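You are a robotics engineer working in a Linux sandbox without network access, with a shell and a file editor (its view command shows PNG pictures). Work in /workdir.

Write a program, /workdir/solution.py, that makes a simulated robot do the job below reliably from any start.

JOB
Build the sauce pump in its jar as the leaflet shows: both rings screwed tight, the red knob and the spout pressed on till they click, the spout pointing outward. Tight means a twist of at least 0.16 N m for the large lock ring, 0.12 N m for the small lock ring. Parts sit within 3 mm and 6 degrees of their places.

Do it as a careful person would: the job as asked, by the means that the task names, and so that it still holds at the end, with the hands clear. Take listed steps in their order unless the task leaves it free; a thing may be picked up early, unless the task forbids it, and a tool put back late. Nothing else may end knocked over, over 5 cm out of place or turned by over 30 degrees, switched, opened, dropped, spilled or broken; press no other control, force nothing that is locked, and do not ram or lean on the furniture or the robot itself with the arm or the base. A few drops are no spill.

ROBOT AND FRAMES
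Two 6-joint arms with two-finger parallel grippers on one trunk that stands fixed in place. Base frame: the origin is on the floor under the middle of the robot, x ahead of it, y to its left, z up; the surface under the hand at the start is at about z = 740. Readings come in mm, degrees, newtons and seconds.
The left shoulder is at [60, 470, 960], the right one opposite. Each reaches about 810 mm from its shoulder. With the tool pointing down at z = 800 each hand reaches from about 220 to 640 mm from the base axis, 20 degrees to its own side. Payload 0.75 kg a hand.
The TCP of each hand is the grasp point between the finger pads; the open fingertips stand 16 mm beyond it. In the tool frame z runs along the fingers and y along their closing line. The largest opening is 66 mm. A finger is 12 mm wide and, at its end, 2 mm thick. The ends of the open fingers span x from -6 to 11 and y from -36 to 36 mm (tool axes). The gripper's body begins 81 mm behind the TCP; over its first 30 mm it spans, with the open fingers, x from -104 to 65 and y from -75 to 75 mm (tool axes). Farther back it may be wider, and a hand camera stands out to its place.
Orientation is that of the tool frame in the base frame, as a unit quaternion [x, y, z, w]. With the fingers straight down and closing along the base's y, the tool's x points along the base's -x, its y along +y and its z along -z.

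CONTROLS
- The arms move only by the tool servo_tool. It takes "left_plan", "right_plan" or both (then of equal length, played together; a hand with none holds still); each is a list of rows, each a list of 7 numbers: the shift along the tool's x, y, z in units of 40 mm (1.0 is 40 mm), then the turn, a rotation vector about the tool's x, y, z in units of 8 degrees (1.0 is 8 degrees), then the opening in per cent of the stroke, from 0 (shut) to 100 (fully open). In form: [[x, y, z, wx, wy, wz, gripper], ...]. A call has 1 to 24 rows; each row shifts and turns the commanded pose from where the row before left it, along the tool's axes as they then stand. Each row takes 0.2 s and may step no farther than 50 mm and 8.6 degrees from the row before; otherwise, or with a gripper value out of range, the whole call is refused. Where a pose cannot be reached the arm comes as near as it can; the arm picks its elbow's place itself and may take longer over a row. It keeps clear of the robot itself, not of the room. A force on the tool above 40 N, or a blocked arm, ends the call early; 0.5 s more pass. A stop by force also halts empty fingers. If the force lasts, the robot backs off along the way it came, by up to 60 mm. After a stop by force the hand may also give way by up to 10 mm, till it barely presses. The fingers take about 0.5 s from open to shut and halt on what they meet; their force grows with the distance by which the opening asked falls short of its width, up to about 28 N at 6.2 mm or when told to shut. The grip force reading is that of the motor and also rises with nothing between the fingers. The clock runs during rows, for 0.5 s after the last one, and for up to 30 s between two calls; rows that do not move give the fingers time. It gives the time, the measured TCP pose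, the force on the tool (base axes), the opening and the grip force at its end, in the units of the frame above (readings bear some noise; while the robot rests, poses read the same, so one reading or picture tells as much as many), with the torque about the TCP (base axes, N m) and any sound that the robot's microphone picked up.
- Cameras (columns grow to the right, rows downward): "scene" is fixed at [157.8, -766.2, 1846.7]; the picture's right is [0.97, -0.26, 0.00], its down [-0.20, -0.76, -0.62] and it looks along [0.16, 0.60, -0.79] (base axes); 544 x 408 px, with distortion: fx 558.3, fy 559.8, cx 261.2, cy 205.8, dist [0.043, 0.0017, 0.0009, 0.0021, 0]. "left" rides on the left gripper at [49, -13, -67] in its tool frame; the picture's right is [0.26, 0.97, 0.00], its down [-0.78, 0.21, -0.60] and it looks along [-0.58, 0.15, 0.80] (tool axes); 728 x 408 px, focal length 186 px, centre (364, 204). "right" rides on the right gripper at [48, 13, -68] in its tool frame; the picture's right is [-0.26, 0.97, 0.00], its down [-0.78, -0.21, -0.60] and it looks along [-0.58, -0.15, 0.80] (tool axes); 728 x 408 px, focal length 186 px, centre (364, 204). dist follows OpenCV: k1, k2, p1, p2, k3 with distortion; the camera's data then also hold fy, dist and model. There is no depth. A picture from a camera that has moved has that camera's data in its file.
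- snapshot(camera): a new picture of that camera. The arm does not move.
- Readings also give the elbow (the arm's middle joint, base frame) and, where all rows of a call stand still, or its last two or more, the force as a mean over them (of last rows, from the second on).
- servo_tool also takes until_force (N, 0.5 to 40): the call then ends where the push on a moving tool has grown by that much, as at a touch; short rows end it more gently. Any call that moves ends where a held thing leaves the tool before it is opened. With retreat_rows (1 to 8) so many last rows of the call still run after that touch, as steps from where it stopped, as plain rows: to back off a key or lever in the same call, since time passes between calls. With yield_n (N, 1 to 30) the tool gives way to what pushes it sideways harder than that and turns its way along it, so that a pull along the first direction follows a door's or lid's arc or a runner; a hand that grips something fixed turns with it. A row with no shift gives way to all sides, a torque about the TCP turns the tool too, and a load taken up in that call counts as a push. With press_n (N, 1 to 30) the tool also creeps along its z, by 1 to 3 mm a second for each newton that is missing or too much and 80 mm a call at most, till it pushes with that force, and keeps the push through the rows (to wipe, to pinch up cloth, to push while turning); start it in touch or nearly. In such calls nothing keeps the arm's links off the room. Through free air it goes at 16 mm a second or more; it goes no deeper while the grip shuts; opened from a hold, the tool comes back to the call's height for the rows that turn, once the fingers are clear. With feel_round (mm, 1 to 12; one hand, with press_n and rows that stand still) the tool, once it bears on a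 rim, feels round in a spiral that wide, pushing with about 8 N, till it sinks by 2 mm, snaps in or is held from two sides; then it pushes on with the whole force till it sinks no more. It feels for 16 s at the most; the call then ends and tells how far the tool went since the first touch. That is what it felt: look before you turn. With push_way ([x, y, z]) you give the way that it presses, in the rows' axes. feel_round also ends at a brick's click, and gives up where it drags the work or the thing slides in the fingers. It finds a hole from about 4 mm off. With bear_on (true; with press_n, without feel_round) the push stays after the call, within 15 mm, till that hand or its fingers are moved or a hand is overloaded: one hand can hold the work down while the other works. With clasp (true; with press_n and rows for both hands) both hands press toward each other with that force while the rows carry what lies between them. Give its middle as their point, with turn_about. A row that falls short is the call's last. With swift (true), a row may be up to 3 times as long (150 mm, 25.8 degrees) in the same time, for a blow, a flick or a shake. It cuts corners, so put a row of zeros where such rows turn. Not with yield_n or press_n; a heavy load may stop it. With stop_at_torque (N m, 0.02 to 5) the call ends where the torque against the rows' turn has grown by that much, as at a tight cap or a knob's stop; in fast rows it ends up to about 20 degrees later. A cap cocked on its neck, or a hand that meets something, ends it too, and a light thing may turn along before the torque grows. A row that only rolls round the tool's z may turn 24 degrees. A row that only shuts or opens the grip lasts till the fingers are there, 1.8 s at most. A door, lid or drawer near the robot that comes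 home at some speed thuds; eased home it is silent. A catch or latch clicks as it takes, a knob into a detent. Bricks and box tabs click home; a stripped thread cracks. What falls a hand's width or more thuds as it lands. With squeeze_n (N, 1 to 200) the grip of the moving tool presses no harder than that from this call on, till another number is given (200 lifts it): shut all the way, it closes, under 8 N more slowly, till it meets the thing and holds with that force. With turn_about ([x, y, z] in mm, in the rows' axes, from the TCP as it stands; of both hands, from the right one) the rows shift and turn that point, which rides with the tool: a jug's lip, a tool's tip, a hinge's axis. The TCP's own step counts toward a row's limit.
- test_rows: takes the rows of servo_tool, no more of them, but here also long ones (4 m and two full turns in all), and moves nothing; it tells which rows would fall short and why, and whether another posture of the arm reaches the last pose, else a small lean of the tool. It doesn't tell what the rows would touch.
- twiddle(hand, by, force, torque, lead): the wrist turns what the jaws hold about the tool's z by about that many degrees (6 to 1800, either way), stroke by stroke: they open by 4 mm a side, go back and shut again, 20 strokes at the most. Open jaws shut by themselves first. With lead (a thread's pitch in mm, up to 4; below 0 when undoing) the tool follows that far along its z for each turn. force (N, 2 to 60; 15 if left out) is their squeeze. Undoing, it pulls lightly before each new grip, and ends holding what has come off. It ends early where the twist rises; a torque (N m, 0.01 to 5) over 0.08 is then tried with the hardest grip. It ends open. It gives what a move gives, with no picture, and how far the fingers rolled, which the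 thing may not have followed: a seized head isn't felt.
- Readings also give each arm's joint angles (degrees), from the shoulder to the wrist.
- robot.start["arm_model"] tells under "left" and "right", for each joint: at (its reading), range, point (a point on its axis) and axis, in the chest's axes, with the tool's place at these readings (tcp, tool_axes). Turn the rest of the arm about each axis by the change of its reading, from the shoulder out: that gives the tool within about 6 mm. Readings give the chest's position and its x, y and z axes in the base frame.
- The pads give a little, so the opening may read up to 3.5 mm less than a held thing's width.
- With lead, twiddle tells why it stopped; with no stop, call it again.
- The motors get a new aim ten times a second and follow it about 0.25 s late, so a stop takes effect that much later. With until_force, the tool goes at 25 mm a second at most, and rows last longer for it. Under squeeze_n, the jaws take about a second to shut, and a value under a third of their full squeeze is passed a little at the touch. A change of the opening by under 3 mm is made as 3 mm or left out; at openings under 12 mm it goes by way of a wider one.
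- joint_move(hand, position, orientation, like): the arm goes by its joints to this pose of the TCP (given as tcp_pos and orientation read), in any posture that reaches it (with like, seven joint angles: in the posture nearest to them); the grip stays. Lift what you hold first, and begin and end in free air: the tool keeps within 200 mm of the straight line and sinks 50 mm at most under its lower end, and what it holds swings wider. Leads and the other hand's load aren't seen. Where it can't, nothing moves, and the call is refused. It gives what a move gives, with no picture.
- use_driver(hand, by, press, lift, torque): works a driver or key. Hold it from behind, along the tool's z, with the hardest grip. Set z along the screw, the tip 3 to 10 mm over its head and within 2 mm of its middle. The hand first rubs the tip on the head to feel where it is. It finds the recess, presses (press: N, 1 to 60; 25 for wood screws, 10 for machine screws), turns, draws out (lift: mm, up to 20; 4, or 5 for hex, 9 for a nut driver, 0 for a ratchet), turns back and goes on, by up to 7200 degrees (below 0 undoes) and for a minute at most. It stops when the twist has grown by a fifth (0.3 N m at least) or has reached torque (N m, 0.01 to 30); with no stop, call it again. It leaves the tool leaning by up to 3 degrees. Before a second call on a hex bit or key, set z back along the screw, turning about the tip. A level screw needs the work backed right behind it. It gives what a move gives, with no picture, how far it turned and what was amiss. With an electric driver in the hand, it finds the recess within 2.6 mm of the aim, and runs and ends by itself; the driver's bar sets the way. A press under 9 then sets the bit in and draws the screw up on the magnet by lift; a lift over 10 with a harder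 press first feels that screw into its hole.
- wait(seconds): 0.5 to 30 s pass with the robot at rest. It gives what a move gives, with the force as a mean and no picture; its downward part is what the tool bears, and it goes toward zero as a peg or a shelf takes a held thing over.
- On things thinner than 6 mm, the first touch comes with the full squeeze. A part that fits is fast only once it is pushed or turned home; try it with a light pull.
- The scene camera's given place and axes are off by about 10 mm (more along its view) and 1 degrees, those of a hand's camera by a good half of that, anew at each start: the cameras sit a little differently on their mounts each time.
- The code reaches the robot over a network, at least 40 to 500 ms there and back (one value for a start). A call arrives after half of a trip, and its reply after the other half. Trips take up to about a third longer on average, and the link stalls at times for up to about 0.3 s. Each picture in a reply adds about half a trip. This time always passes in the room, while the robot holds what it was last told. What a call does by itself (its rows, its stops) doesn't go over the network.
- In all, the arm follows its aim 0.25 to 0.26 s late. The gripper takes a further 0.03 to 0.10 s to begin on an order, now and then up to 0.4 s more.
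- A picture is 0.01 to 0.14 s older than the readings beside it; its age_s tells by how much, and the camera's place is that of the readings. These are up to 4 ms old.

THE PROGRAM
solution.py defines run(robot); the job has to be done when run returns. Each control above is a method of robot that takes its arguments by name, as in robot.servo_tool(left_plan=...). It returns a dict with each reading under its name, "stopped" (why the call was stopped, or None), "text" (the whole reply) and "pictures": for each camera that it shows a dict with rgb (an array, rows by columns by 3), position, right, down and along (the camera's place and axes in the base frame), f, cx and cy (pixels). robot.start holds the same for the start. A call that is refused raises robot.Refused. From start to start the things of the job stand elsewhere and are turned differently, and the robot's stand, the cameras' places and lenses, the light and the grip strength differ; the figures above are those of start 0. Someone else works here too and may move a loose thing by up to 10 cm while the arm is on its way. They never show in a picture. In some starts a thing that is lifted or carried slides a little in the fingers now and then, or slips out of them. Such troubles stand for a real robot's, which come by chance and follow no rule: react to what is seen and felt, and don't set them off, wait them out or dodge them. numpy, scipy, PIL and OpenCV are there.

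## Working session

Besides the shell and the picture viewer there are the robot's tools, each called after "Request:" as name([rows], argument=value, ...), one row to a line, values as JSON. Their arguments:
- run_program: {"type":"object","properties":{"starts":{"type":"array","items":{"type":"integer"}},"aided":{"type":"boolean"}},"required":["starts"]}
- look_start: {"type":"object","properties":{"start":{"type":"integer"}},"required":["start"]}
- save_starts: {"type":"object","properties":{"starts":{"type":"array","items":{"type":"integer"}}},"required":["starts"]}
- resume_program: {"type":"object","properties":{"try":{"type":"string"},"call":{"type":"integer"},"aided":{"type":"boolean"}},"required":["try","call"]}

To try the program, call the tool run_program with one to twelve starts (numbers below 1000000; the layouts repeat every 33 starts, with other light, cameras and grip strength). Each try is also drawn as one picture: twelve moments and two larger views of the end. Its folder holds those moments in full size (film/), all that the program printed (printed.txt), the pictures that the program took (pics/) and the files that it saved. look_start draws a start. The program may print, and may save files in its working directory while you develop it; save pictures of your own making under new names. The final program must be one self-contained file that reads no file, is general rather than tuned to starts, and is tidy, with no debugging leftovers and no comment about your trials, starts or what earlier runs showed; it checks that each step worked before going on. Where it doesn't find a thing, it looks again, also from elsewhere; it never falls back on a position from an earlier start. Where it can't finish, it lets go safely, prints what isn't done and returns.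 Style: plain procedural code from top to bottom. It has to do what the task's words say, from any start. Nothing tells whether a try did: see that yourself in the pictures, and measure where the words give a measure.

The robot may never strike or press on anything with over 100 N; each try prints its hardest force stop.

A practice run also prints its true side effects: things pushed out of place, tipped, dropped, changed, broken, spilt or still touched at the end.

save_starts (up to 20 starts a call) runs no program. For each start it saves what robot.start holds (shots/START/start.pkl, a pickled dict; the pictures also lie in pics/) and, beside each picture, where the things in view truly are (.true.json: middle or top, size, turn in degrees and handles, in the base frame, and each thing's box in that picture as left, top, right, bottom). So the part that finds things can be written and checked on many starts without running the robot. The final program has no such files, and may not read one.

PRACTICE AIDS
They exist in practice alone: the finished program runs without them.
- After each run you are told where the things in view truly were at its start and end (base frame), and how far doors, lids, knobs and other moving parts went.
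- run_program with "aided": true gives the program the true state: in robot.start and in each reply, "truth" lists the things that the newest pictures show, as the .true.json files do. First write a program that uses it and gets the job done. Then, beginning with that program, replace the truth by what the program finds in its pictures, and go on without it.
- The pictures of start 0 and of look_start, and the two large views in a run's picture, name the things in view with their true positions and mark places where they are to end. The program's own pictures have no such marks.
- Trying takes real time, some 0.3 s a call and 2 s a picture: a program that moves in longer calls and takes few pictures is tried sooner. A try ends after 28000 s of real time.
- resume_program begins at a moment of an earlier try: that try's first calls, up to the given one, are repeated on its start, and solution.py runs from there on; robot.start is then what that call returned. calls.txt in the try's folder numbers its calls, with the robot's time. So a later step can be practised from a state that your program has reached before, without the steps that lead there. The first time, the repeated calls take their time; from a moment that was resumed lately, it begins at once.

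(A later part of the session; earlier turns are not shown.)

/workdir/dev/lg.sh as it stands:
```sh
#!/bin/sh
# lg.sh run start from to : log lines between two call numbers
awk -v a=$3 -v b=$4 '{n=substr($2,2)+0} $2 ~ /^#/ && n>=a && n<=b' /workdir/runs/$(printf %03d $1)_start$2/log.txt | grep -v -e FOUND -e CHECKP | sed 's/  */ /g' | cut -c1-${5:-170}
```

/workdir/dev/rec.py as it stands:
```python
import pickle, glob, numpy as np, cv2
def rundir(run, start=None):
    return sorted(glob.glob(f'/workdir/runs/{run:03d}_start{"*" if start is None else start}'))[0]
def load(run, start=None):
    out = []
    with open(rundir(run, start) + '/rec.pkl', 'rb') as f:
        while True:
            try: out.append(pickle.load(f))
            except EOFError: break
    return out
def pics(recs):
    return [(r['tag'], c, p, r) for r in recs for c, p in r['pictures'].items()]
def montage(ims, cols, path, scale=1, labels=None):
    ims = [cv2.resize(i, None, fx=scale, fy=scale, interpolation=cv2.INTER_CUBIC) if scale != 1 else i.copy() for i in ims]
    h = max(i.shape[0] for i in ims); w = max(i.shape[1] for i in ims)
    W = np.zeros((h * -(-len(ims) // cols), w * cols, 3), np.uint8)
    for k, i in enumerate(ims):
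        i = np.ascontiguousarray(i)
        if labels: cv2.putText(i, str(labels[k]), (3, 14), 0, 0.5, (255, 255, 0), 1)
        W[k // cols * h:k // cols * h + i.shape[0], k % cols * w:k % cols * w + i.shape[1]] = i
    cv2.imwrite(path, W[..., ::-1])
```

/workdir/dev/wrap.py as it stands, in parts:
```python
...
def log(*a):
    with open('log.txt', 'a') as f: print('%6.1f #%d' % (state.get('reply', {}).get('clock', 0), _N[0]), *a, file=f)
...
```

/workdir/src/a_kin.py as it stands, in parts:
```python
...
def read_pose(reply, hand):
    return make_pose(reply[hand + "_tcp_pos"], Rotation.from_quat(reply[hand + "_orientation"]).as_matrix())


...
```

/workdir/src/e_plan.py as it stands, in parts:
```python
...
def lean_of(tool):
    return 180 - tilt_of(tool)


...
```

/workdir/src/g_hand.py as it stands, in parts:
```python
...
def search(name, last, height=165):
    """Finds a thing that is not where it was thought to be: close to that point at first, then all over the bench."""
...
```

```bash
cd /workdir; dev/lg.sh 54 249 262 345 170 | head -100
```

```text
 396.6 #264 in hand bush [-0.08 -0. 0.52] [0.1 0.32 0. ] share 0.50 n 149
 396.6 #264 pump [416.15 193.25 756.13] yaw -59.0 tilt 0.0 moved [ 0.81 0.08 -0.6 ] share 0.43 n 194
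 396.6 #264 pump [415.54 193.46 756.38] yaw -59.0 tilt 0.0 moved [-0.49 -0.41 0.24] share 0.48 n 72
 398.2 #266 in hand bush [-0.04 -0.14 0.3 ] [-0.04 0.33 0. ] share 0.51 n 150
 398.2 #266 pump [416.1 193.13 756.21] yaw -58.9 tilt 0.0 moved [ 0.57 0.31 -0.52] share 0.42 n 322
 398.2 #266 pump [415.54 193.6 756.47] yaw -58.8 tilt 0.0 moved [-0.7 -0.23 0.26] share 0.49 n 98
 401.3 #269 settled 0 [-0.06 0.52 -0.31]
 401.3 #269 GATE bush 197.5 err [-0.09 0.55 -0.54] tilt 1 lean -14
 402.6 #270 past gate 188.0 [ 0.7 -0.2 2.1]
 406.1 #273 settled 0 [0.16 0.41 0.48]
 406.1 #273 GATE bush 132.0 err [-0.1 0.35 -0.83] tilt 1 lean -14
 407.2 #274 past gate 125.9 [-0.3 -0.9 5.7]
 408.2 #275 down 125.9 [ 2.4 -3.3 1.1]
 408.2 #275 truth bush [400.0, 218.0, 893.0] yaw -67.0 tilt 0
 412.5 #280 pump [416.26 192.94 756.44] yaw -58.9 tilt 0.0 moved [ 0.94 0.27 -0.29] share 0.43 n 308
 412.5 #280 pump [415.73 193.19 756.22] yaw -59.0 tilt 0.0 moved [-0.49 -0.32 -0.22] share 0.47 n 40
 412.5 #280 refit bush [399.77 218.62 882.72] yaw 121.0 tilt 0.4 moved [0.01 0.61 1.8 ] share 0.38 n 217
 412.5 #280 SEAT bush 1.8 tilt 0.4 share 0.38 yaw 180.0
 412.5 #280 truth bush [400.0, 218.0, 892.0] yaw -67.0 tilt 0
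 412.5 #280 truth jar [415.0, 192.0, 796.0] yaw 121.0 tilt 0
 412.5 #280 truth body [415.0, 192.0, 822.0] yaw -59.0 tilt 0
 412.5 #280 RELAY large ring
 412.5 #280 PICK large ring right cost 15.3 [ 417.11 -268.66 766.59] yaw 135.0 tilt 156.0 [0. 0. 0.]
 422.3 #283 refit large ring [ 418.72 -269.95 741.17] yaw -0.0 tilt 0.0 moved [-0.26 0.59 0.45] share 0.33 n 160
 422.3 #283 sighted large ring share 0.33 colour 1.00
 422.3 #283 truth large ring [417.0, -270.0, 754.0] yaw 57.0 tilt 0
 423.4 #285 refit large ring [ 418.49 -269.56 741.27] yaw -0.0 tilt 0.0 moved [-0.23 0.39 0.1 ] share 0.37 n 161
 423.4 #285 sighted large ring share 0.37 colour 1.00
 423.4 #285 truth large ring [417.0, -270.0, 754.0] yaw 57.0 tilt 0
 427.6 #289 settled 1 [0.8 0.2 0.4]
 429.0 #290 width 46.2 30.1
 430.4 #292 in hand large ring [ 0. -0.09 -0.01] [ 0.1 -0.09 0.01] share 0.33 n 170
 430.4 #292 PARK large ring [465. 0. 740.73] yaw 90.0 tilt 0.0
 435.8 #294 in hand large ring [0.08 0.02 0.35] [-0.01 0.06 -0.01] share 0.37 n 168
 439.1 #297 set [466.45 0.21 742.23] yaw 89.7 tilt 0.2 [-4.7 -4.7 3.5]
 441.6 #300 refit large ring [466.65 0.05 741.45] yaw 90.0 tilt 0.0 moved [-0.06 -0.21 0.72] share 0.41 n 160
 441.6 #300 sighted large ring share 0.41 colour 1.00
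 441.6 #300 truth large ring [465.0, 1.0, 754.0] yaw 147.0 tilt 0
 441.6 #300 PICK large ring left cost 8.2 [466.42 0.29 767.63] yaw 135.0 tilt 168.0 [0. 0. 0.]
 449.9 #303 refit large ring [466.05 2.3 741.15] yaw 90.0 tilt 0.0 moved [ 2.25 0.6 -0.31] share 0.40 n 160
 449.9 #303 sighted large ring share 0.40 colour 1.00
 449.9 #303 truth large ring [465.0, 1.0, 754.0] yaw 147.0 tilt 0
 451.0 #305 refit large ring [466.29 2.26 741.33] yaw 90.0 tilt 0.0 moved [-0.05 -0.23 0.19] share 0.38 n 163
 451.0 #305 sighted large ring share 0.38 colour 1.00
 451.0 #305 truth large ring [465.0, 1.0, 754.0] yaw 147.0 tilt 0
 454.2 #308 settled 0 [-0.08 -0.2 0.84]
 455.6 #309 width 46.3 29.5
 457.0 #311 in hand large ring [ 0.56 -0.25 -0.27] [-0.08 -0.94 0.01] share 0.37 n 165
 461.3 #313 in hand large ring [ 0.07 -0.03 -0.25] [-0.02 0.37 0. ] share 0.40 n 164
 461.3 #313 pump [416.19 193.08 756.49] yaw -58.8 tilt 0.0 moved [ 0.33 0.33 -0.24] share 0.42 n 244
 461.3 #313 pump [415.89 192.99 756.36] yaw -58.9 tilt 0.0 moved [-0.07 -0.3 -0.13] share 0.38 n 119
 463.1 #315 in hand large ring [ 0.06 0.01 -0.09] [ 0.06 -0. -0.01] share 0.42 n 164
 463.1 #315 pump [416.49 193.04 756.38] yaw -58.7 tilt 0.0 moved [ 0.26 0.53 -0.35] share 0.39 n 491
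 463.1 #315 pump [415.92 192.92 756.17] yaw -58.7 tilt 0.0 moved [-0.19 -0.55 -0.21] share 0.38 n 222
 466.4 #318 settled 0 [-0.17 0.18 0.06]
 466.4 #318 GATE large ring 197.5 err [ 0.46 0.36 -0.56] tilt 1 lean 11
 467.7 #319 past gate 187.9 [ 0. -0.1 -0.1]
 472.9 #324 settled 2 [ 0.31 -0.13 -0.06]
 472.9 #324 GATE large ring 136 err [ 1.38 0.03 -0.94] tilt 0 lean 12
 474.2 #325 past gate 131.4 [-0.8 2.1 9.5]
 475.4 #326 down 127.7 [-0.8 2.4 13.2]
 475.4 #326 truth large ring [403.0, 216.0, 898.0] yaw 167.0 tilt 14
 476.5 #327 down 124.9 [-0.3 0. 12.4]
 476.5 #327 truth large ring [403.0, 217.0, 895.0] yaw 167.0 tilt 16
 481.1 #332 pump [416.6 193.05 756.25] yaw -58.8 tilt 0.0 moved [ 0.24 0.65 -0.48] share 0.38 n 325
 481.1 #332 pump [415.86 193.22 756.01] yaw -58.9 tilt 0.0 moved [-0.53 -0.54 -0.25] share 0.26 n 103
 481.1 #332 refit large ring [401.38 218.26 883.13] yaw 106.1 tilt 0.6 moved [-0.9 -0.79 9.12] share 0.19 n 219
 481.1 #332 refit large ring [399.23 217.08 883.78] yaw 106.1 tilt 11.3 moved [-1.44 -0.17 4.64] share 0.26 n 242
 481.1 #332 refit large ring [400.56 217.06 882.42] yaw 166.1 tilt 11.4 moved [-0.63 -0.29 3.27] share 0.12 n 244
 481.1 #332 refit large ring [402.11 217.5 882.53] yaw -133.9 tilt 11.3 moved [-0.2 0.21 3.29] share 0.19 n 205
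 481.1 #332 refit large ring [402.33 219.35 882.34] yaw -73.9 tilt 11.4 moved [ 0.12 -0.04 3.15] share 0.16 n 206
 481.1 #332 refit large ring [402.14 220.72 884.23] yaw -13.9 tilt 10.9 moved [1.28 0.48 4.97] share 0.18 n 219
 481.1 #332 refit large ring [400.11 219.99 883.43] yaw 46.1 tilt 11.4 moved [ 0.6 -0.89 4.42] share 0.36 n 242
 481.1 #332 SEAT large ring 9.4 tilt 11.4 share 0.31 yaw 105.0
 481.1 #332 truth large ring [403.0, 217.0, 895.0] yaw 167.0 tilt 16
 481.1 #332 truth jar [415.0, 192.0, 796.0] yaw 121.0 tilt 0
 481.1 #332 truth body [415.0, 192.0, 822.0] yaw -59.0 tilt 0
 481.1 #332 TROUBLE the large ring does not sit right
 491.1 #340 JAR AGAIN 0 0.34 [416.48 193.1 756.41] yaw -58.8 tilt 0.0
 491.1 #340 JAR AGAIN 1 0.34 [416.47 193.09 756.42] yaw -58.8 tilt 0.0
 491.1 #340 JAR AGAIN 8 0.34 [416.53 193.23 756.41] yaw -58.7 tilt 0.0
 491.1 #340 truth jar [415.0, 192.0, 796.0] yaw 121.0 tilt 0
 491.1 #340 PICK large ring left cost 5.8 [404.34 216.74 909.56] yaw 136.3 tilt 179.3 [0. 0. 0.]
 496.6 #342 refit large ring [400.5 220.08 883.72] yaw 46.3 tilt 11.4 moved [-0.05 0.2 -0.16] share 0.37 n 138
 496.6 #342 sighted large ring share 0.37 colour 0.00
 496.6 #342 truth large ring [403.0, 217.0, 895.0] yaw 167.0 tilt 16
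 496.6 #342 SEARCH large ring [402.77 218.12 897.56]
```

```bash
cd /workdir; cat > dev/t72.py <<'E'
import glob,re,sys,numpy as np
key=sys.argv[1]
for f in sorted(glob.glob('/workdir/runs/04[1-9]_*/log.txt')+glob.glob('/workdir/runs/0[5-9]*/log.txt')):
    L=open(f).read().split('\n')
    for i,l in enumerate(L):
        if 'GATE '+key in l:
            rest=[]
            for m in L[i+1:i+14]:
                if 'GATE' in m or 'pump' in m or 'TROUBLE' in m: break
                if re.search('past gate|down|felt',m): 
                    v=re.findall(r'-?\d+\.\d*',m.split('#')[1]); rest.append('%s %s/%s'%(m.split()[2][:4],v[0],v[-1]))
                elif 'truth' in m: rest.append('t'+m.split('tilt')[1].strip())
            print(f[14:26].replace('_start',' '),re.sub(r'\s+',' ',l.split(key)[1].replace('err','').replace('tilt ','t').replace('lean ','l')),' '.join(rest))
E
python3 dev/t72.py "large ring 136" | sort -t' ' -k1,1 | awk '{print}' | cut -c1-120
```

```text
042 101  [-1.05 0.05 -0.25] t0 l41 past 126.2/0.2 down 118.6/3.2 t0
042 103  [-0.27 -0.86 -0.16] t0 l33 past 126.2/-0.5 down 118.3/4.8 t0
042 105  [0.35 1.02 1.23] t1 l11 past 126.7/-0.1 down 118.1/-1. t1
042 107  [ 1.08 0.71 -1.44] t1 l11 past 129.8/-0.6 down 121.4/2.3 t4
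042 111  [-0.11 -0.18 -0.53] t1 l11 past 126.3/0. down 119.0/5.5 t0
042 117  [ 1.36 0.15 -0.05] t1 l11 past 130.1/9.3 down 119.5/4.4 t4
042 120  [ 0.25 1.14 -0.24] t1 l32 past 127.5/0.7 down 118.3/0.1 t0
043 105  [0.69 0.27 1.43] t1 l11 past 126.6/0.3 down 118.5/0.4 t1
043 107  [ 0.95 -0.82 -1.85] t2 l11 past 128.4/-1.5 down 122.2/0.3 t2 down 120.7/9.4 t0
043 110  [-1.62 0.93 2.82] t1 l24 past 126.4/-0.5 down 117.5/0.3 t0
043 111  [-0.23 -0.7 -0.84] t1 l11 past 127.7/-0.2 down 119.1/-1. t0
043 117  [ 0.55 -0.17 0.19] t0 l7 past 126.1/-0.2 down 118.7/3.2 t0
043 120  [0.91 0.27 0.7 ] t1 l33 past 126.5/0. down 118.4/1.6 t0
044 108  [-0.41 0.67 1.25] t0 l25 past 126.3/0.3 down 117.3/1.8 t0
044 109  [ 0.5 0.92 -0.27] t1 l11 past 126.8/0.1 down 119.4/6.1 t0
044 113  [ 0.51 -0.89 -1.01] t1 l11 past 126.4/1. down 120.9/6.8 t4
044 116  [ 0.61 -0.17 -0.82] t1 l33 past 127.2/0.5 down 124.2/3.8 t11 down 123.1/6.8 t10
044 118  [ 1.73 -0.59 -1.98] t3 l9 past 126.2/-0.9 down 120.3/7.3 t0
045 102  [1.41 1.42 0.08] t0 l23 past 125.8/-0.6 down 118.7/0.5 t1
045 112  [ 0.43 0.2 -0.02] t1 l-0 past 130.2/0.5 down 122.3/0.1 t0 down 118.5/3.1 t0
045 114  [-0.24 1.65 -2.14] t1 l11 past 127.1/-0.7 down 120.1/8.8 t0
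045 115  [ 0.51 -0.1 -0.26] t1 l11 past 126.3/-0.3 down 118.3/2.8 t0
045 119  [-0.57 0.87 1.08] t1 l33 past 126.5/-0.2 down 117.2/1. t1
045 121  [ 0.22 0.04 -0.45] t1 l11 past 128.5/0.1 down 120.7/0.7 t1
047 122  [ 1.89 -0.24 -0.66] t1 l24 past 136.0/6.3 felt 119.5/-0.4 t1 down 119.8/-4.3 t1
047 123  [ 0.9 1.56 -0.45] t3 l53 past 124.5/0.3 down 118.4/4.4 t0
047 124  [ 2.03 -0.13 -1.09] t0 l41 past 132.7/5.1 felt 124.5/1.5 t13 down 124.3/3.5 t13 down 124.2/6. t13
047 125  [ 1.26 -0.17 -0.44] t1 l12 past 126.9/-0.7 down 118.8/4.2 t0
047 126  [-0.65 -0.08 1.53] t1 l23 past 128.1/0.1 down 118.2/-1.6 t1
047 127  [ 0.82 0.92 -1.3 ] t1 l-1 past 126.5/0.8 down 119.9/9.1 t0
049 124  [ 1.29 1.37 -0.93] t1 l41 past 132.4/4.5 down 122.9/3.9 t10 down 122.5/10. t10
049 128  [-0.93 0.57 3.05] t2 l10 past 129.1/0.4 down 122.9/0.3 t2 down 116.5/0.1 t0
049 130  [-0.28 0.22 0.57] t1 l23 past 128.2/-0.5 down 121.3/0.5 t0
049 131  [ 0.54 -0.84 -0.19] t0 l40 past 131.3/4.2 down 129.6/9.8 t6 down 121.7/8.7 t8
049 141  [0.27 0.8 1.46] t0 l24 past 127.2/0. down 118.9/0.4 t1
050 133  [ 1.27 0.68 -1.31] t1 l23 past 133.5/0.2 felt 124.3/1.3 t12 down 124.3/-2.7 t12 down 124.0/8. t12
050 134  [-0.75 -0.91 -1.03] t2 l-2 past 125.8/0. down 119.4/5.9 t0
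050 137  [-0.03 -0.33 -1.2 ] t1 l10 past 124.5/-0.1 down 119.2/10. t0
050 138  [-1.14 -0. 2.65] t1 l24 past 126.6/0.4 down 118.9/-0.2 t1
051 140  [ 0.52 0.12 -0.9 ] t1 l11 past 127.8/0.3 down 121.2/0.7 t6
051 153  [ 0.4 -0.33 1.07] t1 l34 past 131.4/4.8 down 119.1/3. t5
051 156  [-0.03 -0.91 -1.1 ] t1 l48 past 125.5/1.3 down 119.0/1.8 t0
051 168  [3.17 1.24 0.62] t1 l11 past 133.5/10.9 felt 121.8/2.1 t7 down 122.2/0.1 t8 down 122.1/7.1 t8
051 170  [ 0.3 0.29 -0.54] t2 l11 past 125.7/0. down 119.0/5.9 t0
053 175  [ 0.67 -1.37 -0.7 ] t2 l10 past 131.7/0.1 down 122.9/0.6 t2 down 119.6/4.3 t0
053 176  [-0.24 -0.3 2.17] t1 l24 past 125.2/-0.1 down 116.7/2.7 t1
053 182  [-0.07 0.97 -0.1 ] t0 l32 past 126.8/-0.3 down 118.4/3.3 t0
053 184  [ 1.01 -0.41 -1.45] t2 l10 past 128.7/1. down 119.3/5.7 t0
053 200  [ 0.29 -0.23 -0.21] t1 l40 past 131.8/8.3 down 129.0/14.9 t3 down 128.1/16.7 t4
053 200  [-0.32 -0.83 1.65] t2 l42 past 127.0/-0.1 down 118.2/-0.2 t1
053 203  [ 0.84 -0.65 -2.28] t0 l11 past 126.5/0.4 down 120.1/8.3 t0
054 231  [ 0.4 0.19 -0.62] t1 l23 past 125.3/0.5 down 119.1/4.9 t0
054 238  [-0.86 0.36 4.78] t8 l25 past 129.2/0.5 down 121.9/0.6 t7
054 243  [ 0.56 -0.67 0.15] t2 l10 past 126.5/0.3 down 118.5/2.2 t0
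054 245  [-0.65 0.23 -0.71] t1 l11 past 128.2/0.4 down 119.2/2.7 t0
054 246  [ 0.4 0.57 -1.43] t1 l11 past 128.7/-1.5 down 122.1/0.1 t1 down 119.6/7.7 t0
054 249  [ 1.38 0.03 -0.94] t0 l12 past 131.4/9.5 down 127.7/13.2 t14 down 124.9/12.4 t16
```

```bash
cd /workdir; cat > dev/t73.py <<'E'
import glob,re,sys,numpy as np,collections
D=collections.defaultdict(list)
for f in sorted(glob.glob('/workdir/runs/04[4-9]_*/log.txt')+glob.glob('/workdir/runs/05[0134-9]*/log.txt')+glob.glob('/workdir/runs/0[6-9]*/log.txt')):
    L=open(f).read().split('\n')
    for i,l in enumerate(L):
        m=re.search(r'GATE (.*?) ([\d.]+) err \[(.*?)\] tilt (\d+) lean (-?\d+)',l)
        if m:
            p=next((x for x in L[i+1:i+3] if 'past gate' in x),None)
            v=[float(x) for x in re.findall(r'-?\d+\.\d*',p.split('gate')[1])] if p else [np.nan]*4
            D[m[1],float(m[2])].append([*map(float,m[3].split()),int(m[4]),int(m[5]),v[0],v[3]])
np.set_printoptions(precision=2,suppress=True,linewidth=200)
for k,v in D.items():
    v=np.array(v); v=v[abs(v[:,:2]).max(1)<6]
    print(k,len(v),'med',np.median(v[:,:4],0),'sd',(np.percentile(v[:,:3],84,0)-np.percentile(v[:,:3],16,0))/2,'past',np.percentile(v[:,5],[10,50,90]),'Fz',np.percentile(v[:,6],[50,80,95]))
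E
python3 dev/t73.py 2>&1 | grep -v Warn; python3 dev/t72.py "small ring 132" | awk '/t[5-9]( |$)|t1[0-9]|felt/' | cut -c1-120;  python3 dev/t72.py "bush 132" | awk '/t[5-9]( |$)|t1[0-9]|felt/' | cut -c1-120
```

```text
('body', 96.0) 49 med [-0.56 -0.38  1.23  1.  ] sd [1.39 0.86 1.08] past [85.4  87.5  89.76] Fz [-1.8  -1.4  -0.88]
('large ball', 132.0) 44 med [-0.4   0.1  -1.03  1.  ] sd [0.77 0.39 0.93] past [nan nan nan] Fz [nan nan nan]
('small ball', 132.0) 44 med [ 0.26  0.01 -1.44  2.  ] sd [0.8  0.57 1.02] past [nan nan nan] Fz [nan nan nan]
('spring', 132.0) 43 med [-0.67 -0.3   0.49  1.  ] sd [0.63 0.65 0.98] past [122.2  123.1  124.46] Fz [1.4  1.66 2.3 ]
('rod', 132.0) 44 med [-0.42 -0.31  0.14  0.  ] sd [0.74 0.6  0.98] past [120.62 122.95 124.77] Fz [1.2  1.64 2.09]
('lid', 197.5) 45 med [-0.15  0.44 -0.19  0.  ] sd [1.02 0.72 0.93] past [186.34 187.9  189.6 ] Fz [0.4  1.2  1.38]
('lid', 127.0) 44 med [-0.2   0.35 -0.17  1.  ] sd [0.86 0.44 0.91] past [116.53 117.8  119.74] Fz [0.4  0.9  4.73]
('lid', 97.0) 43 med [-0.31  0.13  0.04  1.  ] sd [0.85 0.69 1.04] past [90.68 92.6  96.5 ] Fz [ 4.2   9.86 11.82]
('bush', 197.5) 44 med [-0.01  0.18 -0.04  1.  ] sd [0.62 0.67 0.82] past [186.13 188.15 190.95] Fz [1.5 1.9 2.3]
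('bush', 132.0) 43 med [ 0.19 -0.19 -0.24  1.  ] sd [0.54 0.58 0.76] past [124.84 125.8  127.  ] Fz [2.7  6.34 8.57]
('large ring', 197.5) 44 med [ 0.49  0.14 -0.51  1.  ] sd [1.01 0.8  1.3 ] past [184.28 187.8  190.31] Fz [-0.15  0.4   0.6 ]
('large ring', 136.0) 44 med [ 0.42  0.04 -0.45  1.  ] sd [0.85 0.79 1.24] past [125.56 127.15 132.22] Fz [0.3  1.12 8.  ]
('small ring', 132.0) 40 med [-0.19 -0.08  1.03  1.  ] sd [0.75 0.68 0.81] past [121.49 123.85 127.03] Fz [1.45 1.96 5.32]
('first collar', 197.5) 43 med [ 0.   -0.32  0.24  1.  ] sd [1.1  0.64 0.98] past [186.1  188.5  200.14] Fz [1.5  2.16 9.28]
('second collar', 197.5) 39 med [ 0.15  0.09 -0.26  1.  ] sd [0.81 0.57 0.81] past [184.5  187.7  190.66] Fz [1.3  1.8  2.12]
('spout', 132.0) 43 med [-0.34  0.09 -0.11  1.  ] sd [0.87 0.65 0.83] past [121.52 122.6  128.9 ] Fz [1.3  2.06 8.04]
('knob', 197.5) 39 med [-0.2   0.03 -0.51  1.  ] sd [0.82 0.46 1.08] past [188.48 190.4  193.04] Fz [1.4  2.1  5.16]
042 103 .0 [-2.4 0.6 1.05] t1 l23 past 130.7/12.2 felt 116.7/-0.3 t0 down 122.0/-1.4 t0 down 118.2/1.1 t1
042 117 .0 [ 2.79 -1.02 0.69] t1 l11 past 130.6/16. felt 116.8/1.8 t0 down 119.3/-0.1 t1
043 117 .0 [ 2.63 -0.32 1. ] t1 l11 past 130.8/16.8 felt 117.1/1.8 t0 down 119.8/-1.1 t1
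045 102 .0 [ 0.31 -1.66 1.54] t1 l-1 past 130.1/9.8 felt 116.5/2.5 t0 down 119.1/-1.2 t1
047 122 .0 [0.44 0.23 0.24] t1 l24 past 131.7/4.8 felt 117.9/2.9 t0 down 122.2/-2.5 t1 down 118.4/0.1 t1
049 131 .0 [-0.22 0.09 1.23] t1 l-16 past 129.1/5.2 felt 116.5/3.1 t1 down 116.6/-3. t0
051 156 .0 [-0.54 0.8 1.86] t5 l46 past 121.5/1.7 down 117.9/2.8 t5
053 175 .0 [ 0.11 -1.13 0.55] t1 l-1 past 123.4/4. down 122.9/7.5 t15 down 119.2/13. t10
053 176 .0 [ 1.69 -0.44 -1.53] t0 l32 past 125.0/5.1 down 124.1/12.2 t13 down 123.7/10.6 t13
054 238 .0 [-0.18 -1.2 -0.45] t1 l34 past 129.9/7.6 felt 117.8/5. t1 down 118.2/2.3 t0
047 126 .0 [-0.11 0.66 0.76] t0 l-16 past 130.9/13. felt 124.4/-0.4 t0 down 126.4/-1. t1
049 131 .0 [-1.02 -0.9 0.38] t1 l10 past 130.8/6. felt 125.4/1.1 t1 down 128.4/-0.9 t2 down 125.6/3.6 t2
051 168 .0 [1.14 1.18 4.08] t5 l-11 past 123.6/0.4 down 123.1/0.4 t5
052 203 .0 [-10.42 13.49 2.28] t14 l3 past 130.6/11.9 felt 129.5/4.7 t0
052 203 .0 [-10.56 11.66 1.7 ] t2 l1 past 131.0/11.7 felt 130.3/12.4 t0
052 203 .0 [-12.39 8.97 0.37] t1 l2 past 131.8/14.6 felt 131.3/5. t0
052 203 .0 [-13.92 8.92 0.45] t1 l1 past 131.3/13. felt 131.4/4.3 t1
052 203 .0 [-13.12 7.44 0.58] t1 l-1 past 131.5/15.4 felt 131.0/3.8 t0
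052 203 .0 [-14.89 7.97 2.43] t0 l-1 past 130.1/13.6 felt 129.6/6.5 t1
052 203 .0 [-13.01 9.66 -0.08] t1 l0 past 131.7/11.4 felt 131.5/8.6 t0
052 203 .0 [-13.19 9.07 1.27] t0 l0 past 130.9/14.4 felt 130.7/11.6 t0
052 203 .0 [-13.15 8.84 0.74] t1 l1 past 131.5/14.7 felt 131.0/8.5 t0
052 203 .0 [-15.14 10.39 1.68] t1 l1 past 130.7/14.3 felt 130.6/13.1 t0
052 203 .0 [-13.11 8.83 2.41] t1 l-1 past 130.3/13.7 felt 129.8/7.1 t0
052 203 .0 [-15.06 6.73 3.03] t0 l-1 past 129.6/12.3 felt 129.4/8.8 t1
```

```bash
cd /workdir; for f in runs/04[2-9]_*/log.txt runs/05*/log.txt; do awk -v f=${f:5:12} '/SEAT (large|small) ring/{seat=$0; getline t; sub(/.*tilt /,"",t); if (t+0>=5 && !show) {show=1; print f, substr(seat,index(seat,"SEAT")), "truth tilt", t}} show&&/stroke|total|TROUBLE/{s=$0; sub(/moment.*/,"",s); sub(/^ *[0-9.]+ #[0-9]+ +/,"",s); printf "   %s", s; if ($0~/stroke/) {getline t; sub(/.*, /,"",t); sub(/yaw [^ ]*/,"",t); printf "%s;", t}; if ($0~/total|TROUBLE/) {show=0; print ""}}' $f; done | cut -c1-260
```

```text
044_start116 SEAT large ring 5.3 tilt 1.2 share 0.25 yaw 104.4 truth tilt 10
   stroke 320 None 889.0]  tilt 5;   stroke 320 None 887.0]  tilt 0;   stroke 319 None 885.0]  tilt 1;   stroke 319 None 883.0]  tilt 0;   stroke 126 stopped in row 10 (left hand): the torque grew by the amount asked; the commanded pose is now the measured one
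047_start124 SEAT large ring 5.4 tilt 0.4 share 0.23 yaw -179.5 truth tilt 13
   TROUBLE the large ring does not show in its place
047_start124 SEAT large ring -3.3 tilt 0.8 share 0.18 yaw 179.8 truth tilt 13
   TROUBLE the large ring is not to be seen
047_start124 SEAT large ring -1.0 tilt 0.8 share 0.18 yaw 179.8 truth tilt 13
   TROUBLE the large ring cannot be picked up
049_start124 SEAT large ring 4.7 tilt 10.4 share 0.31 yaw -60.0 truth tilt 10
   stroke 320 None 891.0]  tilt 7;   stroke 320 None 887.0]  tilt 0;   stroke 320 None 885.0]  tilt 0;   stroke 320 None 884.0]  tilt 0;   stroke 121 stopped in row 10 (left hand): the torque grew by the amount asked; the commanded pose is now the measured one
049_start131 SEAT large ring 3.7 tilt 0.7 share 0.36 yaw -0.0 truth tilt 8
   stroke 320 None 887.0]  tilt 0;   stroke 320 None 885.0]  tilt 0;   stroke 319 None 883.0]  tilt 0;   stroke 121 stopped in row 10 (right hand): the torque grew by the amount asked; the commanded pose is now the measured one 883.0]  tilt 0;   total 1083
050_start133 SEAT large ring 7.0 tilt 10.5 share 0.30 yaw 150.0 truth tilt 11
   stroke 320 None 890.0]  tilt 5;   stroke 319 None 888.0]  tilt 0;   stroke 320 None 885.0]  tilt 1;   stroke 319 None 883.0]  tilt 0;   stroke 124 stopped in row 10 (left hand): the torque grew by the amount asked; the commanded pose is now the measured one
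051_start168 SEAT large ring 6.8 tilt 10.6 share 0.28 yaw 45.0 truth tilt 11
   stroke 320 None 890.0]  tilt 5;   stroke 319 None 887.0]  tilt 1;   stroke 319 None 886.0]  tilt 1;   stroke 320 None 883.0]  tilt 0;   stroke 120 stopped in row 10 (left hand): the torque grew by the amount asked; the commanded pose is now the measured one
054_start249 SEAT large ring 9.4 tilt 11.4 share 0.31 yaw 105.0 truth tilt 16
   TROUBLE the large ring does not sit right
```

```bash
cd /workdir; for s in 231 238 243 245 246; do echo "== $s"; grep -E -B2 "TROUBLE" runs/054_start$s/log.txt | cut -c1-170;  grep -E "total|more|>>.*(force|left the)" runs/054_start$s/log.txt | cut -c1-100; done
```

```text
== 231
 369.5 #207       truth lid [325.0, 64.0, 857.0] yaw -179.0 tilt 0
 374.4 #212    pump [325.95  60.27 756.84] yaw -179.3 tilt 0.0 moved [0.54 1.06 0.18] share 0.30 n 188
 374.4 #212 TROUBLE the jar is not where it was
 576.7 #330    more 113.5 [-0.19, -0.18, 0.06] [ 0.  -0.1 -0.4]
 578.0 #331    more 114.0 [-0.16, -0.18, 0.22] [ 0.11 -0.01 -0.39]
 579.2 #332    more 115.1 [-0.16, -0.08, 0.28] [ 0.11 -0.11 -0.39]
 580.4 #333    more 116.2 [-0.18, -0.06, 0.33] [ 0.1  -0.11 -0.4 ]
 587.1 #337    total 1074
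 709.0 #405    more 121.3 [0.29, -0.04, 0.13] [-0.17  1.39 -0.38]
 710.2 #406    more 121.4 [0.38, -0.06, 0.39] [-0.17  1.49 -0.48]
 716.5 #410    total 1080
== 238
 399.3 #274    felt 188.3 [-2.3  1.6  0.3]
 399.3 #274       truth lid [338.0, 0.0, 951.0] yaw -113.0 tilt 14
 405.1 #278 TROUBLE the left hand does not get to its place
--
 431.5 #293    sighted lid share 0.08 colour 0.31
 431.5 #293       truth lid [472.0, 252.0, 751.0] yaw 33.0 tilt 0
 431.5 #293 TROUBLE the lid is not where it was set down
 657.9 #440    more 126.9 [-0.19, 0.22, 0.06] [ 0.51 -0.31  3.3 ]
 659.0 #441    more 127.1 [-0.17, 0.18, 0.25] [0.81 0.3  2.8 ]
 659.9 #442    more 128.3 [-0.22, 0.13, 0.32] [0.81 0.4  2.8 ]
 665.6 #446    total 1087
 774.1 #506    more 270.1 [-0.18, 0.17, 0.22] [-1.86  3.35 -0.23]
 781.0 #510    total 1078
== 243
 613.4 #419    more 117.8 [-0.07, 0.02, 0.14] [ 0.75 -1.66 -0.84]
 614.4 #420    more 118.1 [-0.1, -0.07, 0.27] [ 0.86 -1.54 -0.77]
 615.4 #421    more 119.4 [-0.16, -0.13, 0.34] [ 0.85 -1.53 -0.78]
 621.3 #425    total 1077
 722.1 #496    more 176.0 [0.0, -0.09, 0.04] [ 0.69  0.49 -2.28]
 723.3 #497    more 176.8 [-0.12, -0.13, 0.17] [ 0.48  0.21 -2.23]
 724.4 #498    more 178.2 [-0.33, -0.05, 0.27] [ 0.45 -0.71 -2.31]
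 730.0 #502    total 1076
== 245
 693.3 #379    more 119.3 [0.11, 0.02, 0.11] [-0.47  0.87 -1.14]
 694.6 #380    more 119.5 [0.07, 0.03, 0.29] [-0.47  0.87 -1.14]
 701.7 #384    total 1078
 833.5 #454    more 43.9 [0.16, -0.05, 0.12] [ 0.11  0.1  -0.29]
 834.8 #455    more 45.0 [0.22, -0.05, 0.28] [ 0.01  0.1  -0.18]
 840.8 #459    total 1083
== 246
 548.3 #321       truth lid [330.0, 18.0, 858.0] yaw -96.0 tilt 1
 553.4 #326    pump [329.21  16.32 755.64] yaw -95.6 tilt 0.0 moved [-2.69 -1.07 -1.08] share 0.27 n 146
 553.4 #326 TROUBLE the jar is not where it was
 753.6 #442    more 119.9 [-0.09, -0.03, 0.03] [ 2.11 -1.11 -0.49]
 754.8 #443    more 120.2 [-0.15, -0.16, 0.25] [ 2.11 -1.11 -0.49]
 756.0 #444    more 121.1 [-0.1, -0.02, 0.35] [ 2.21 -1.11 -0.49]
 764.2 #449    total 1080
 888.5 #515    more 269.3 [-0.08, -0.07, 0.25] [-1.39  2.81 -0.6 ]
 894.9 #518    total 1078
```

```bash
cd /workdir; dev/lg.sh 54 238 252 300 170 | head -70
```

```text
 370.1 #255 pump [342.44 0.02 755.28] yaw -112.6 tilt 0.0 moved [ 0.17 0.14 -1.35] share 0.59 n 229
 370.1 #255 pump [342.45 -0.02 755.07] yaw -112.6 tilt 0.0 moved [ 0.04 0.03 -0.21] share 0.60 n 227
 370.1 #255 refit rod [354.21 28.02 839.69] yaw -22.6 tilt 0.2 moved [0.08 0.41 2.12] share 0.53 n 103
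 370.1 #255 SEAT rod 2.1 tilt 0.2 share 0.53 yaw 90.0
 370.1 #255 truth rod [353.0, 29.0, 896.0] yaw 98.0 tilt 0
 370.1 #255 truth jar [340.0, 1.0, 796.0] yaw 67.0 tilt 0
 370.1 #255 truth body [341.0, 1.0, 822.0] yaw -113.0 tilt 0
 370.1 #255 PICK lid left cost 15.2 [472.62 201.04 768.18] yaw 85.4 tilt 139.0 [0. 0. 0.]
 373.9 #257 refit lid [471.26 181.02 740.1 ] yaw -94.6 tilt 0.0 moved [-0.64 0.25 -0.1 ] share 0.60 n 216
 373.9 #257 sighted lid share 0.60 colour 0.71
 373.9 #257 truth lid [469.0, 182.0, 751.0] yaw -94.0 tilt 0
 375.0 #259 refit lid [471.39 180.79 740.1 ] yaw -94.5 tilt 0.0 moved [ 0.21 0.15 -0. ] share 0.57 n 225
 375.0 #259 sighted lid share 0.57 colour 0.68
 375.0 #259 truth lid [469.0, 182.0, 751.0] yaw -94.0 tilt 0
 378.1 #262 settled 0 [ 0.44 -0.12 -0.02]
 379.6 #263 width 49.6 32.6
 381.0 #265 in hand lid [ 1.2 -0.06 -0.51] [-0.43 -0.04 0.02] share 0.47 n 226
 387.0 #267 in hand lid [-0.03 -0.04 -0.13] [ 0.34 -0.19 -0.12] share 0.51 n 226
 387.0 #267 pump [340.59 -0.36 756.2 ] yaw -112.5 tilt 0.0 moved [ 1.02 -1.59 -0.43] share 0.52 n 59
 387.0 #267 pump [340.58 -0.39 756.15] yaw -112.5 tilt 0.0 moved [ 0.03 0.01 -0.05] share 0.53 n 59
 389.4 #269 in hand lid [-0.01 -0.03 0.01] [ 0.12 0.02 -0.14] share 0.52 n 223
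 392.5 #272 settled 0 [ 0.01 0.51 -0.11]
 392.5 #272 GATE lid 197.5 err [ 0.41 0.22 -0.39] tilt 1 lean 40
 393.9 #273 past gate 194.5 [ 0.1 -0.2 5. ]
 393.9 #274 >> servo_tool stopped in row 4 (left hand): it sank and bears again, or is held from two sides; the commanded pose is now the measured one ['the left tool wen
 399.3 #274 felt 188.3 [-2.3 1.6 0.3]
 399.3 #274 truth lid [338.0, 0.0, 951.0] yaw -113.0 tilt 14
 405.1 #278 TROUBLE the left hand does not get to its place
 408.8 #282 in hand lid [ -1.06 -0.01 -10.37] [-0.36 22.73 0.08] share -0.53 n 215
 408.8 #282 PARK lid [476.63 251.89 769.36] yaw 36.2 tilt 24.6
 425.4 #287 in hand lid [-0.03 -0. -1.33] [-0.07 0.63 0.05] share 0.56 n 226
 428.9 #290 set [475.09 252.8 765.32] yaw 36.4 tilt 24.9 [-0.2 1. -0.8]
 431.5 #293 refit lid [467.3 247.53 768.7 ] yaw 35.8 tilt 24.6 moved [-8.19 0.82 -4.42] share 0.08 n 209
 431.5 #293 sighted lid share 0.08 colour 0.31
 431.5 #293 truth lid [472.0, 252.0, 751.0] yaw 33.0 tilt 0
 431.5 #293 TROUBLE the lid is not where it was set down
```

```bash
cd /workdir/dev; cat > t74.py <<'E'
from offl import *
run,s,a,b=map(int,sys.argv[1:5]); h=sys.argv[5]; names=sys.argv[6:]
R=load(run,s)
for r in R[a:b+1]:
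    if 'clock' not in r: print(r['n'],'snap'); continue
    P=read_pose(r,h); tr={t['name']:(t['centre'],t['tilt']) for t in r.get('truth') or [] if t['name'] in names}
    kw={k:v for k,v in r['call'][1].items() if 'plan' not in k}
    print(r['n'],P[:3,3],'lean %.1f'%lean_of(P),'F',r[h+'_wrist_force'],'M',r[h+'_moment'],'w',r[h+'_grip_width'],np.round(r[h+'_joint angles'],1)[[0,1,3,4,5,6]],tr,kw,[l[:150] for l in r['text'].split('\n') if 'went' in l])
E
python3 t74.py 54 238 269 280 left "pump lid" "piston rod" | cut -c1-420; python3 show.py 54 238 269 282
```

```text
269 snap
270 [348.7  22.5 998.8] lean 41.4 F [0.3, 0.3, 0.4] M [0.1, 0.02, -0.06] w 49.6 [ 43.7  24.8  76.4  41.8  68.9 -80.4] {'piston rod': ([357.0, 39.0, 898.0], 14), 'pump lid': ([339.0, 0.0, 978.0], 0)} {} []
271 [349.3  22.2 994.3] lean 41.1 F [0.3, 0.5, 0.3] M [0.09, 0.04, -0.08] w 49.6 [ 43.7  25.1  76.7  41.9  68.5 -80.6] {'piston rod': ([357.0, 39.0, 898.0], 14), 'pump lid': ([340.0, 0.0, 974.0], 1)} {} []
272 [348.5  22.7 989.9] lean 41.1 F [0.9, 0.6, -0.1] M [0.1, 0.02, -0.06] w 49.6 [ 43.7  25.2  77.4  42.1  67.9 -81.2] {'piston rod': ([357.0, 39.0, 898.0], 14), 'pump lid': ([339.0, 1.0, 969.0], 1)} {} []
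273 [348.6  20.7 981.8] lean 42.0 F [0.1, -0.2, 5.0] M [0.29, -0.05, -0.1] w 49.6 [ 43.7  25.5  78.9  43.3  66.  -83.2] {'piston rod': ([357.0, 38.0, 898.0], 14), 'pump lid': ([340.0, -1.0, 960.0], 6)} {} []
274 [346.7  20.2 975.6] lean 42.0 F [-2.3, 1.6, 0.3] M [0.02, -0.13, 0.1] w 49.4 [ 43.8  25.8  79.7  43.8  65.4 -84. ] {'piston rod': ([357.0, 40.0, 898.0], 15), 'pump lid': ([338.0, 0.0, 951.0], 14)} {'press_n': 7, 'feel_round': 4, 'push_way': [0.6597380962040794, -0.008099906991323902, 0.751451951839736]} ['the left tool went since the first touch: [-1.7, -0.3, -6.2]']
275 [346.5  16.5 943.1] lean 42.8 F [0.2, -2.1, 5.0] M [0.2, -0.02, -0.06] w 49.3 [ 44.   28.   83.   46.7  60.9 -88.4] {'piston rod': ([361.0, 50.0, 898.0], 19), 'pump lid': ([339.0, -2.0, 916.0], 27)} {} []
276 [344.5  13.7 941.6] lean 43.0 F [-3.0, -2.6, 14.8] M [0.08, -0.06, 0.01] w 49.3 [ 44.4  28.2  83.   46.9  60.6 -89.1] {'piston rod': ([360.0, 47.0, 898.0], 18), 'pump lid': ([337.0, -4.0, 914.0], 28)} {} []
277 [342.3   9.8 939.9] lean 43.5 F [-2.9, -5.7, 20.7] M [0.08, 0.02, -0.1] w 49.3 [ 44.8  28.3  83.3  47.6  59.6 -90. ] {'piston rod': ([358.0, 44.0, 898.0], 17), 'pump lid': ([335.0, -8.0, 912.0], 29)} {} []
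278 [341.9   9.7 939.5] lean 43.5 F [-2.5, -9.1, 27.8] M [-0.09, -0.2, 0.11] w 49.3 [ 44.9  28.4  83.4  47.6  59.6 -90. ] {'piston rod': ([358.0, 44.0, 898.0], 17), 'pump lid': ([334.0, -8.0, 912.0], 29)} {} []
279 [341.8   9.5 939.2] lean 43.4 F [-2.3, -9.5, 28.1] M [-0.07, -0.29, 0.16] w 49.3 [ 44.9  28.4  83.4  47.7  59.6 -90. ] {'piston rod': ([358.0, 44.0, 898.0], 17), 'pump lid': ([334.0, -8.0, 912.0], 29)} {} []
280 [351.8  27.5 957.1] lean 39.8 F [-0.8, -1.7, -3.6] M [-0.12, -0.01, 0.04] w 49.3 [ 43.2  27.7  79.1  41.9  66.6 -82.2] {'piston rod': ([365.0, 61.0, 898.0], 24), 'pump lid': ([344.0, 11.0, 929.0], 30)} {} []
```

```bash
cd /workdir/dev; python3 t74.py 54 238 246 270 left "pump lid" "piston rod" | cut -c1-260;  python3 t74.py 54 238 280 320 left  "piston rod" | grep -o "^[0-9]* \|{'piston[^}]*}" | tr '\n' ' ' | cut -c1-1500; python3 show.py 54 238 255 267 269 282
```

```text
246 [354.7  31.1 989.8] lean 1.5 F [4.7, -9.2, 1.6] M [0.08, 0.02, -0.02] w 8.7 [55.9 39.2 44.2  0.6 98.1  4.1] {'piston rod': ([352.0, 29.0, 946.0], 1), 'pump lid': ([469.0, 182.0, 751.0], 0)} {} []
247 [354.8  30.1 997.4] lean 1.2 F [-3.7, 6.4, -2.9] M [-0.09, -0.03, 0.01] w 8.7 [55.9 39.2 42.7  0.7 99.1  4.2] {'piston rod': ([352.0, 28.0, 953.0], 0), 'pump lid': ([469.0, 182.0, 751.0], 0)} {} []
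248 [354.6  30.7 989.7] lean 1.5 F [4.8, -7.8, 1.4] M [0.09, 0.04, -0.01] w 8.7 [55.9 39.2 44.1  0.7 98.1  4.4] {'piston rod': ([352.0, 29.0, 946.0], 0), 'pump lid': ([469.0, 182.0, 751.0], 0)} {} []
249 [355.2  30.1 977.4] lean 1.5 F [5.9, -8.0, -0.3] M [0.1, 0.06, -0.01] w 8.7 [55.9 39.1 46.7  0.7 95.6  4.4] {'piston rod': ([353.0, 28.0, 933.0], 0), 'pump lid': ([469.0, 182.0, 751.0], 0)} {} []
250 [355.5  29.9 940.5] lean 1.5 F [0.6, -0.6, 2.8] M [0.12, 0.07, 0.0] w 8.7 [55.9 38.9 54.1  0.7 88.3  4.4] {'piston rod': ([353.0, 28.0, 897.0], 0), 'pump lid': ([469.0, 182.0, 751.0], 0)} {} []
251 [355.4  30.2 939.7] lean 1.5 F [1.1, -2.1, 1.8] M [0.06, 0.09, 0.0] w 19.7 [55.8 39.  54.1  0.8 88.3  4.4] {'piston rod': ([353.0, 29.0, 896.0], 0), 'pump lid': ([469.0, 182.0, 751.0], 0)} {} []
252 [356.2  29.8 997.9] lean 1.2 F [-4.0, 6.7, -2.5] M [-0.07, -0.11, -0.02] w 19.7 [55.8 39.6 41.8  0.7 99.5  4.4] {'piston rod': ([353.0, 29.0, 896.0], 0), 'pump lid': ([469.0, 182.0, 751.0], 0)} {} []
253 snap
254 [ 367.3   18.7 1009. ] lean 1.1 F [-4.2, 5.5, -3.5] M [-0.1, -0.09, 0.03] w 19.7 [ 55.5  48.4  23.4   0.7 109.1   3.8] {'piston rod': ([353.0, 29.0, 896.0], 0), 'pump lid': ([469.0, 182.0, 751.0], 0)} {} []
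255 snap
256 [472.8 204.1 803.7] lean 42.0 F [-3.1, 1.0, 1.3] M [0.1, -0.09, 0.03] w 65.8 [  17.4   37.7   96.5   56.3   51.8 -114.7] {'piston rod': ([357.0, 39.0, 898.0], 14), 'pump lid': ([469.0, 182.0, 751.0], 0)} {} []
257 snap
258 [472.5 201.2 795.1] lean 42.2 F [-3.2, 1.1, 1.7] M [-0.01, 0.09, -0.12] w 65.8 [  17.6   39.    96.1   57.1   51.5 -115.5] {'piston rod': ([357.0, 39.0, 898.0], 14), 'pump lid': ([469.0, 182.0, 751.0], 0)} {} []
259 snap
260 [473.3 201.3 785.4] lean 42.2 F [-3.9, 1.4, 1.5] M [-0.03, 0.07, -0.08] w 61.7 [  17.6   40.4   95.8   57.9   50.9 -116.6] {'piston rod': ([357.0, 39.0, 898.0], 14), 'pump lid': ([469.0, 182.0, 751.0], 0)} {} []
261 [473.  201.6 776.7] lean 42.3 F [-3.0, 1.1, 2.5] M [-0.01, 0.04, -0.11] w 61.7 [  17.6   41.6   95.8   58.7   50.3 -117.8] {'piston rod': ([357.0, 39.0, 898.0], 14), 'pump lid': ([469.0, 182.0, 751.0], 0)} {} []
262 [473.8 201.8 771.9] lean 42.3 F [-2.6, 0.7, 2.8] M [-0.04, 0.05, -0.12] w 61.7 [  17.5   42.3   95.5   59.1   50.1 -118.5] {'piston rod': ([357.0, 39.0, 898.0], 14), 'pump lid': ([469.0, 182.0, 751.0], 0)} {} []
263 [474.7 201.7 771.9] lean 42.3 F [-4.6, 1.4, 1.6] M [0.15, -0.06, 0.07] w 49.6 [  17.5   42.4   95.3   59.1   50.1 -118.4] {'piston rod': ([357.0, 39.0, 898.0], 14), 'pump lid': ([470.0, 181.0, 751.0], 0)} {'squeeze_n': 200} []
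264 [471.4 203.7 793. ] lean 41.8 F [2.7, -0.6, -4.8] M [0.05, -0.06, 0.07] w 49.6 [  17.5   39.1   96.2   56.6   51.5 -115. ] {'piston rod': ([357.0, 39.0, 898.0], 14), 'pump lid': ([467.0, 183.0, 772.0], 1)} {} []
265 snap
266 [ 264.8   58.4 1011.7] lean 41.8 F [1.1, -0.7, 1.3] M [0.11, 0.0, -0.06] w 49.6 [ 48.1   8.5  98.4  43.8  62.  -82.1] {'piston rod': ([357.0, 39.0, 898.0], 14), 'pump lid': ([255.0, 37.0, 991.0], 1)} {} []
267 snap
268 [ 348.5   22.9 1002.9] lean 41.7 F [-4.7, 3.1, -2.1] M [-0.04, -0.07, 0.11] w 49.6 [ 43.6  24.4  76.4  42.1  69.  -79.7] {'piston rod': ([357.0, 39.0, 898.0], 14), 'pump lid': ([339.0, 1.0, 982.0], 0)} {} []
269 snap
270 [348.7  22.5 998.8] lean 41.4 F [0.3, 0.3, 0.4] M [0.1, 0.02, -0.06] w 49.6 [ 43.7  24.8  76.4  41.8  68.9 -80.4] {'piston rod': ([357.0, 39.0, 898.0], 14), 'pump lid': ([339.0, 0.0, 978.0], 0)} {} []
280  {'piston rod': ([365.0, 61.0, 898.0], 24)} 281  {'piston rod': ([365.0, 60.0, 898.0], 23)} 282  283  {'piston rod': ([363.0, 60.0, 898.0], 21)} 284  {'piston rod': ([352.0, 27.0, 896.0], 0)} 285  {'piston rod': ([352.0, 27.0, 896.0], 0)} 286  {'piston rod': ([352.0, 27.0, 896.0], 0)} 287  288  {'piston rod': ([352.0, 27.0, 896.0], 0)} 289  {'piston rod': ([352.0, 27.0, 896.0], 0)} 290  {'piston rod': ([352.0, 27.0, 896.0], 0)} 291  {'piston rod': ([352.0, 27.0, 896.0], 0)} 292  {'piston rod': ([352.0, 27.0, 896.0], 0)} 293  294  {'piston rod': ([352.0, 27.0, 896.0], 0)} 295  {'piston rod': ([352.0, 27.0, 896.0], 0)} 296  {'piston rod': ([352.0, 27.0, 896.0], 0)} 297  298  {'piston rod': ([352.0, 27.0, 896.0], 0)} 299  300  {'piston rod': ([352.0, 27.0, 896.0], 0)} 301  302  {'piston rod': ([352.0, 27.0, 896.0], 0)} 303  304  {'piston rod': ([352.0, 27.0, 896.0], 0)} 305  {'piston rod': ([352.0, 27.0, 896.0], 0)}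 306  307  {'piston rod': ([352.0, 27.0, 896.0], 0)} 308  309  {'piston rod': ([352.0, 27.0, 896.0], 0)} 310  311  {'piston rod': ([352.0, 27.0, 896.0], 0)} 312  313  {'piston rod': ([352.0, 27.0, 896.0], 0)} 314  315  {'piston rod': ([352.0, 27.0, 896.0], 0)} 316  317  {'piston rod': ([352.0, 27.0, 896.0], 0)} 318  {'piston rod': ([352.0, 27.0, 896.0], 0)} 319  {'piston rod': ([352.0, 27.0, 896.0], 0)} 320  {'piston rod': ([352.0, 27.0, 896.0], 0)} 
```

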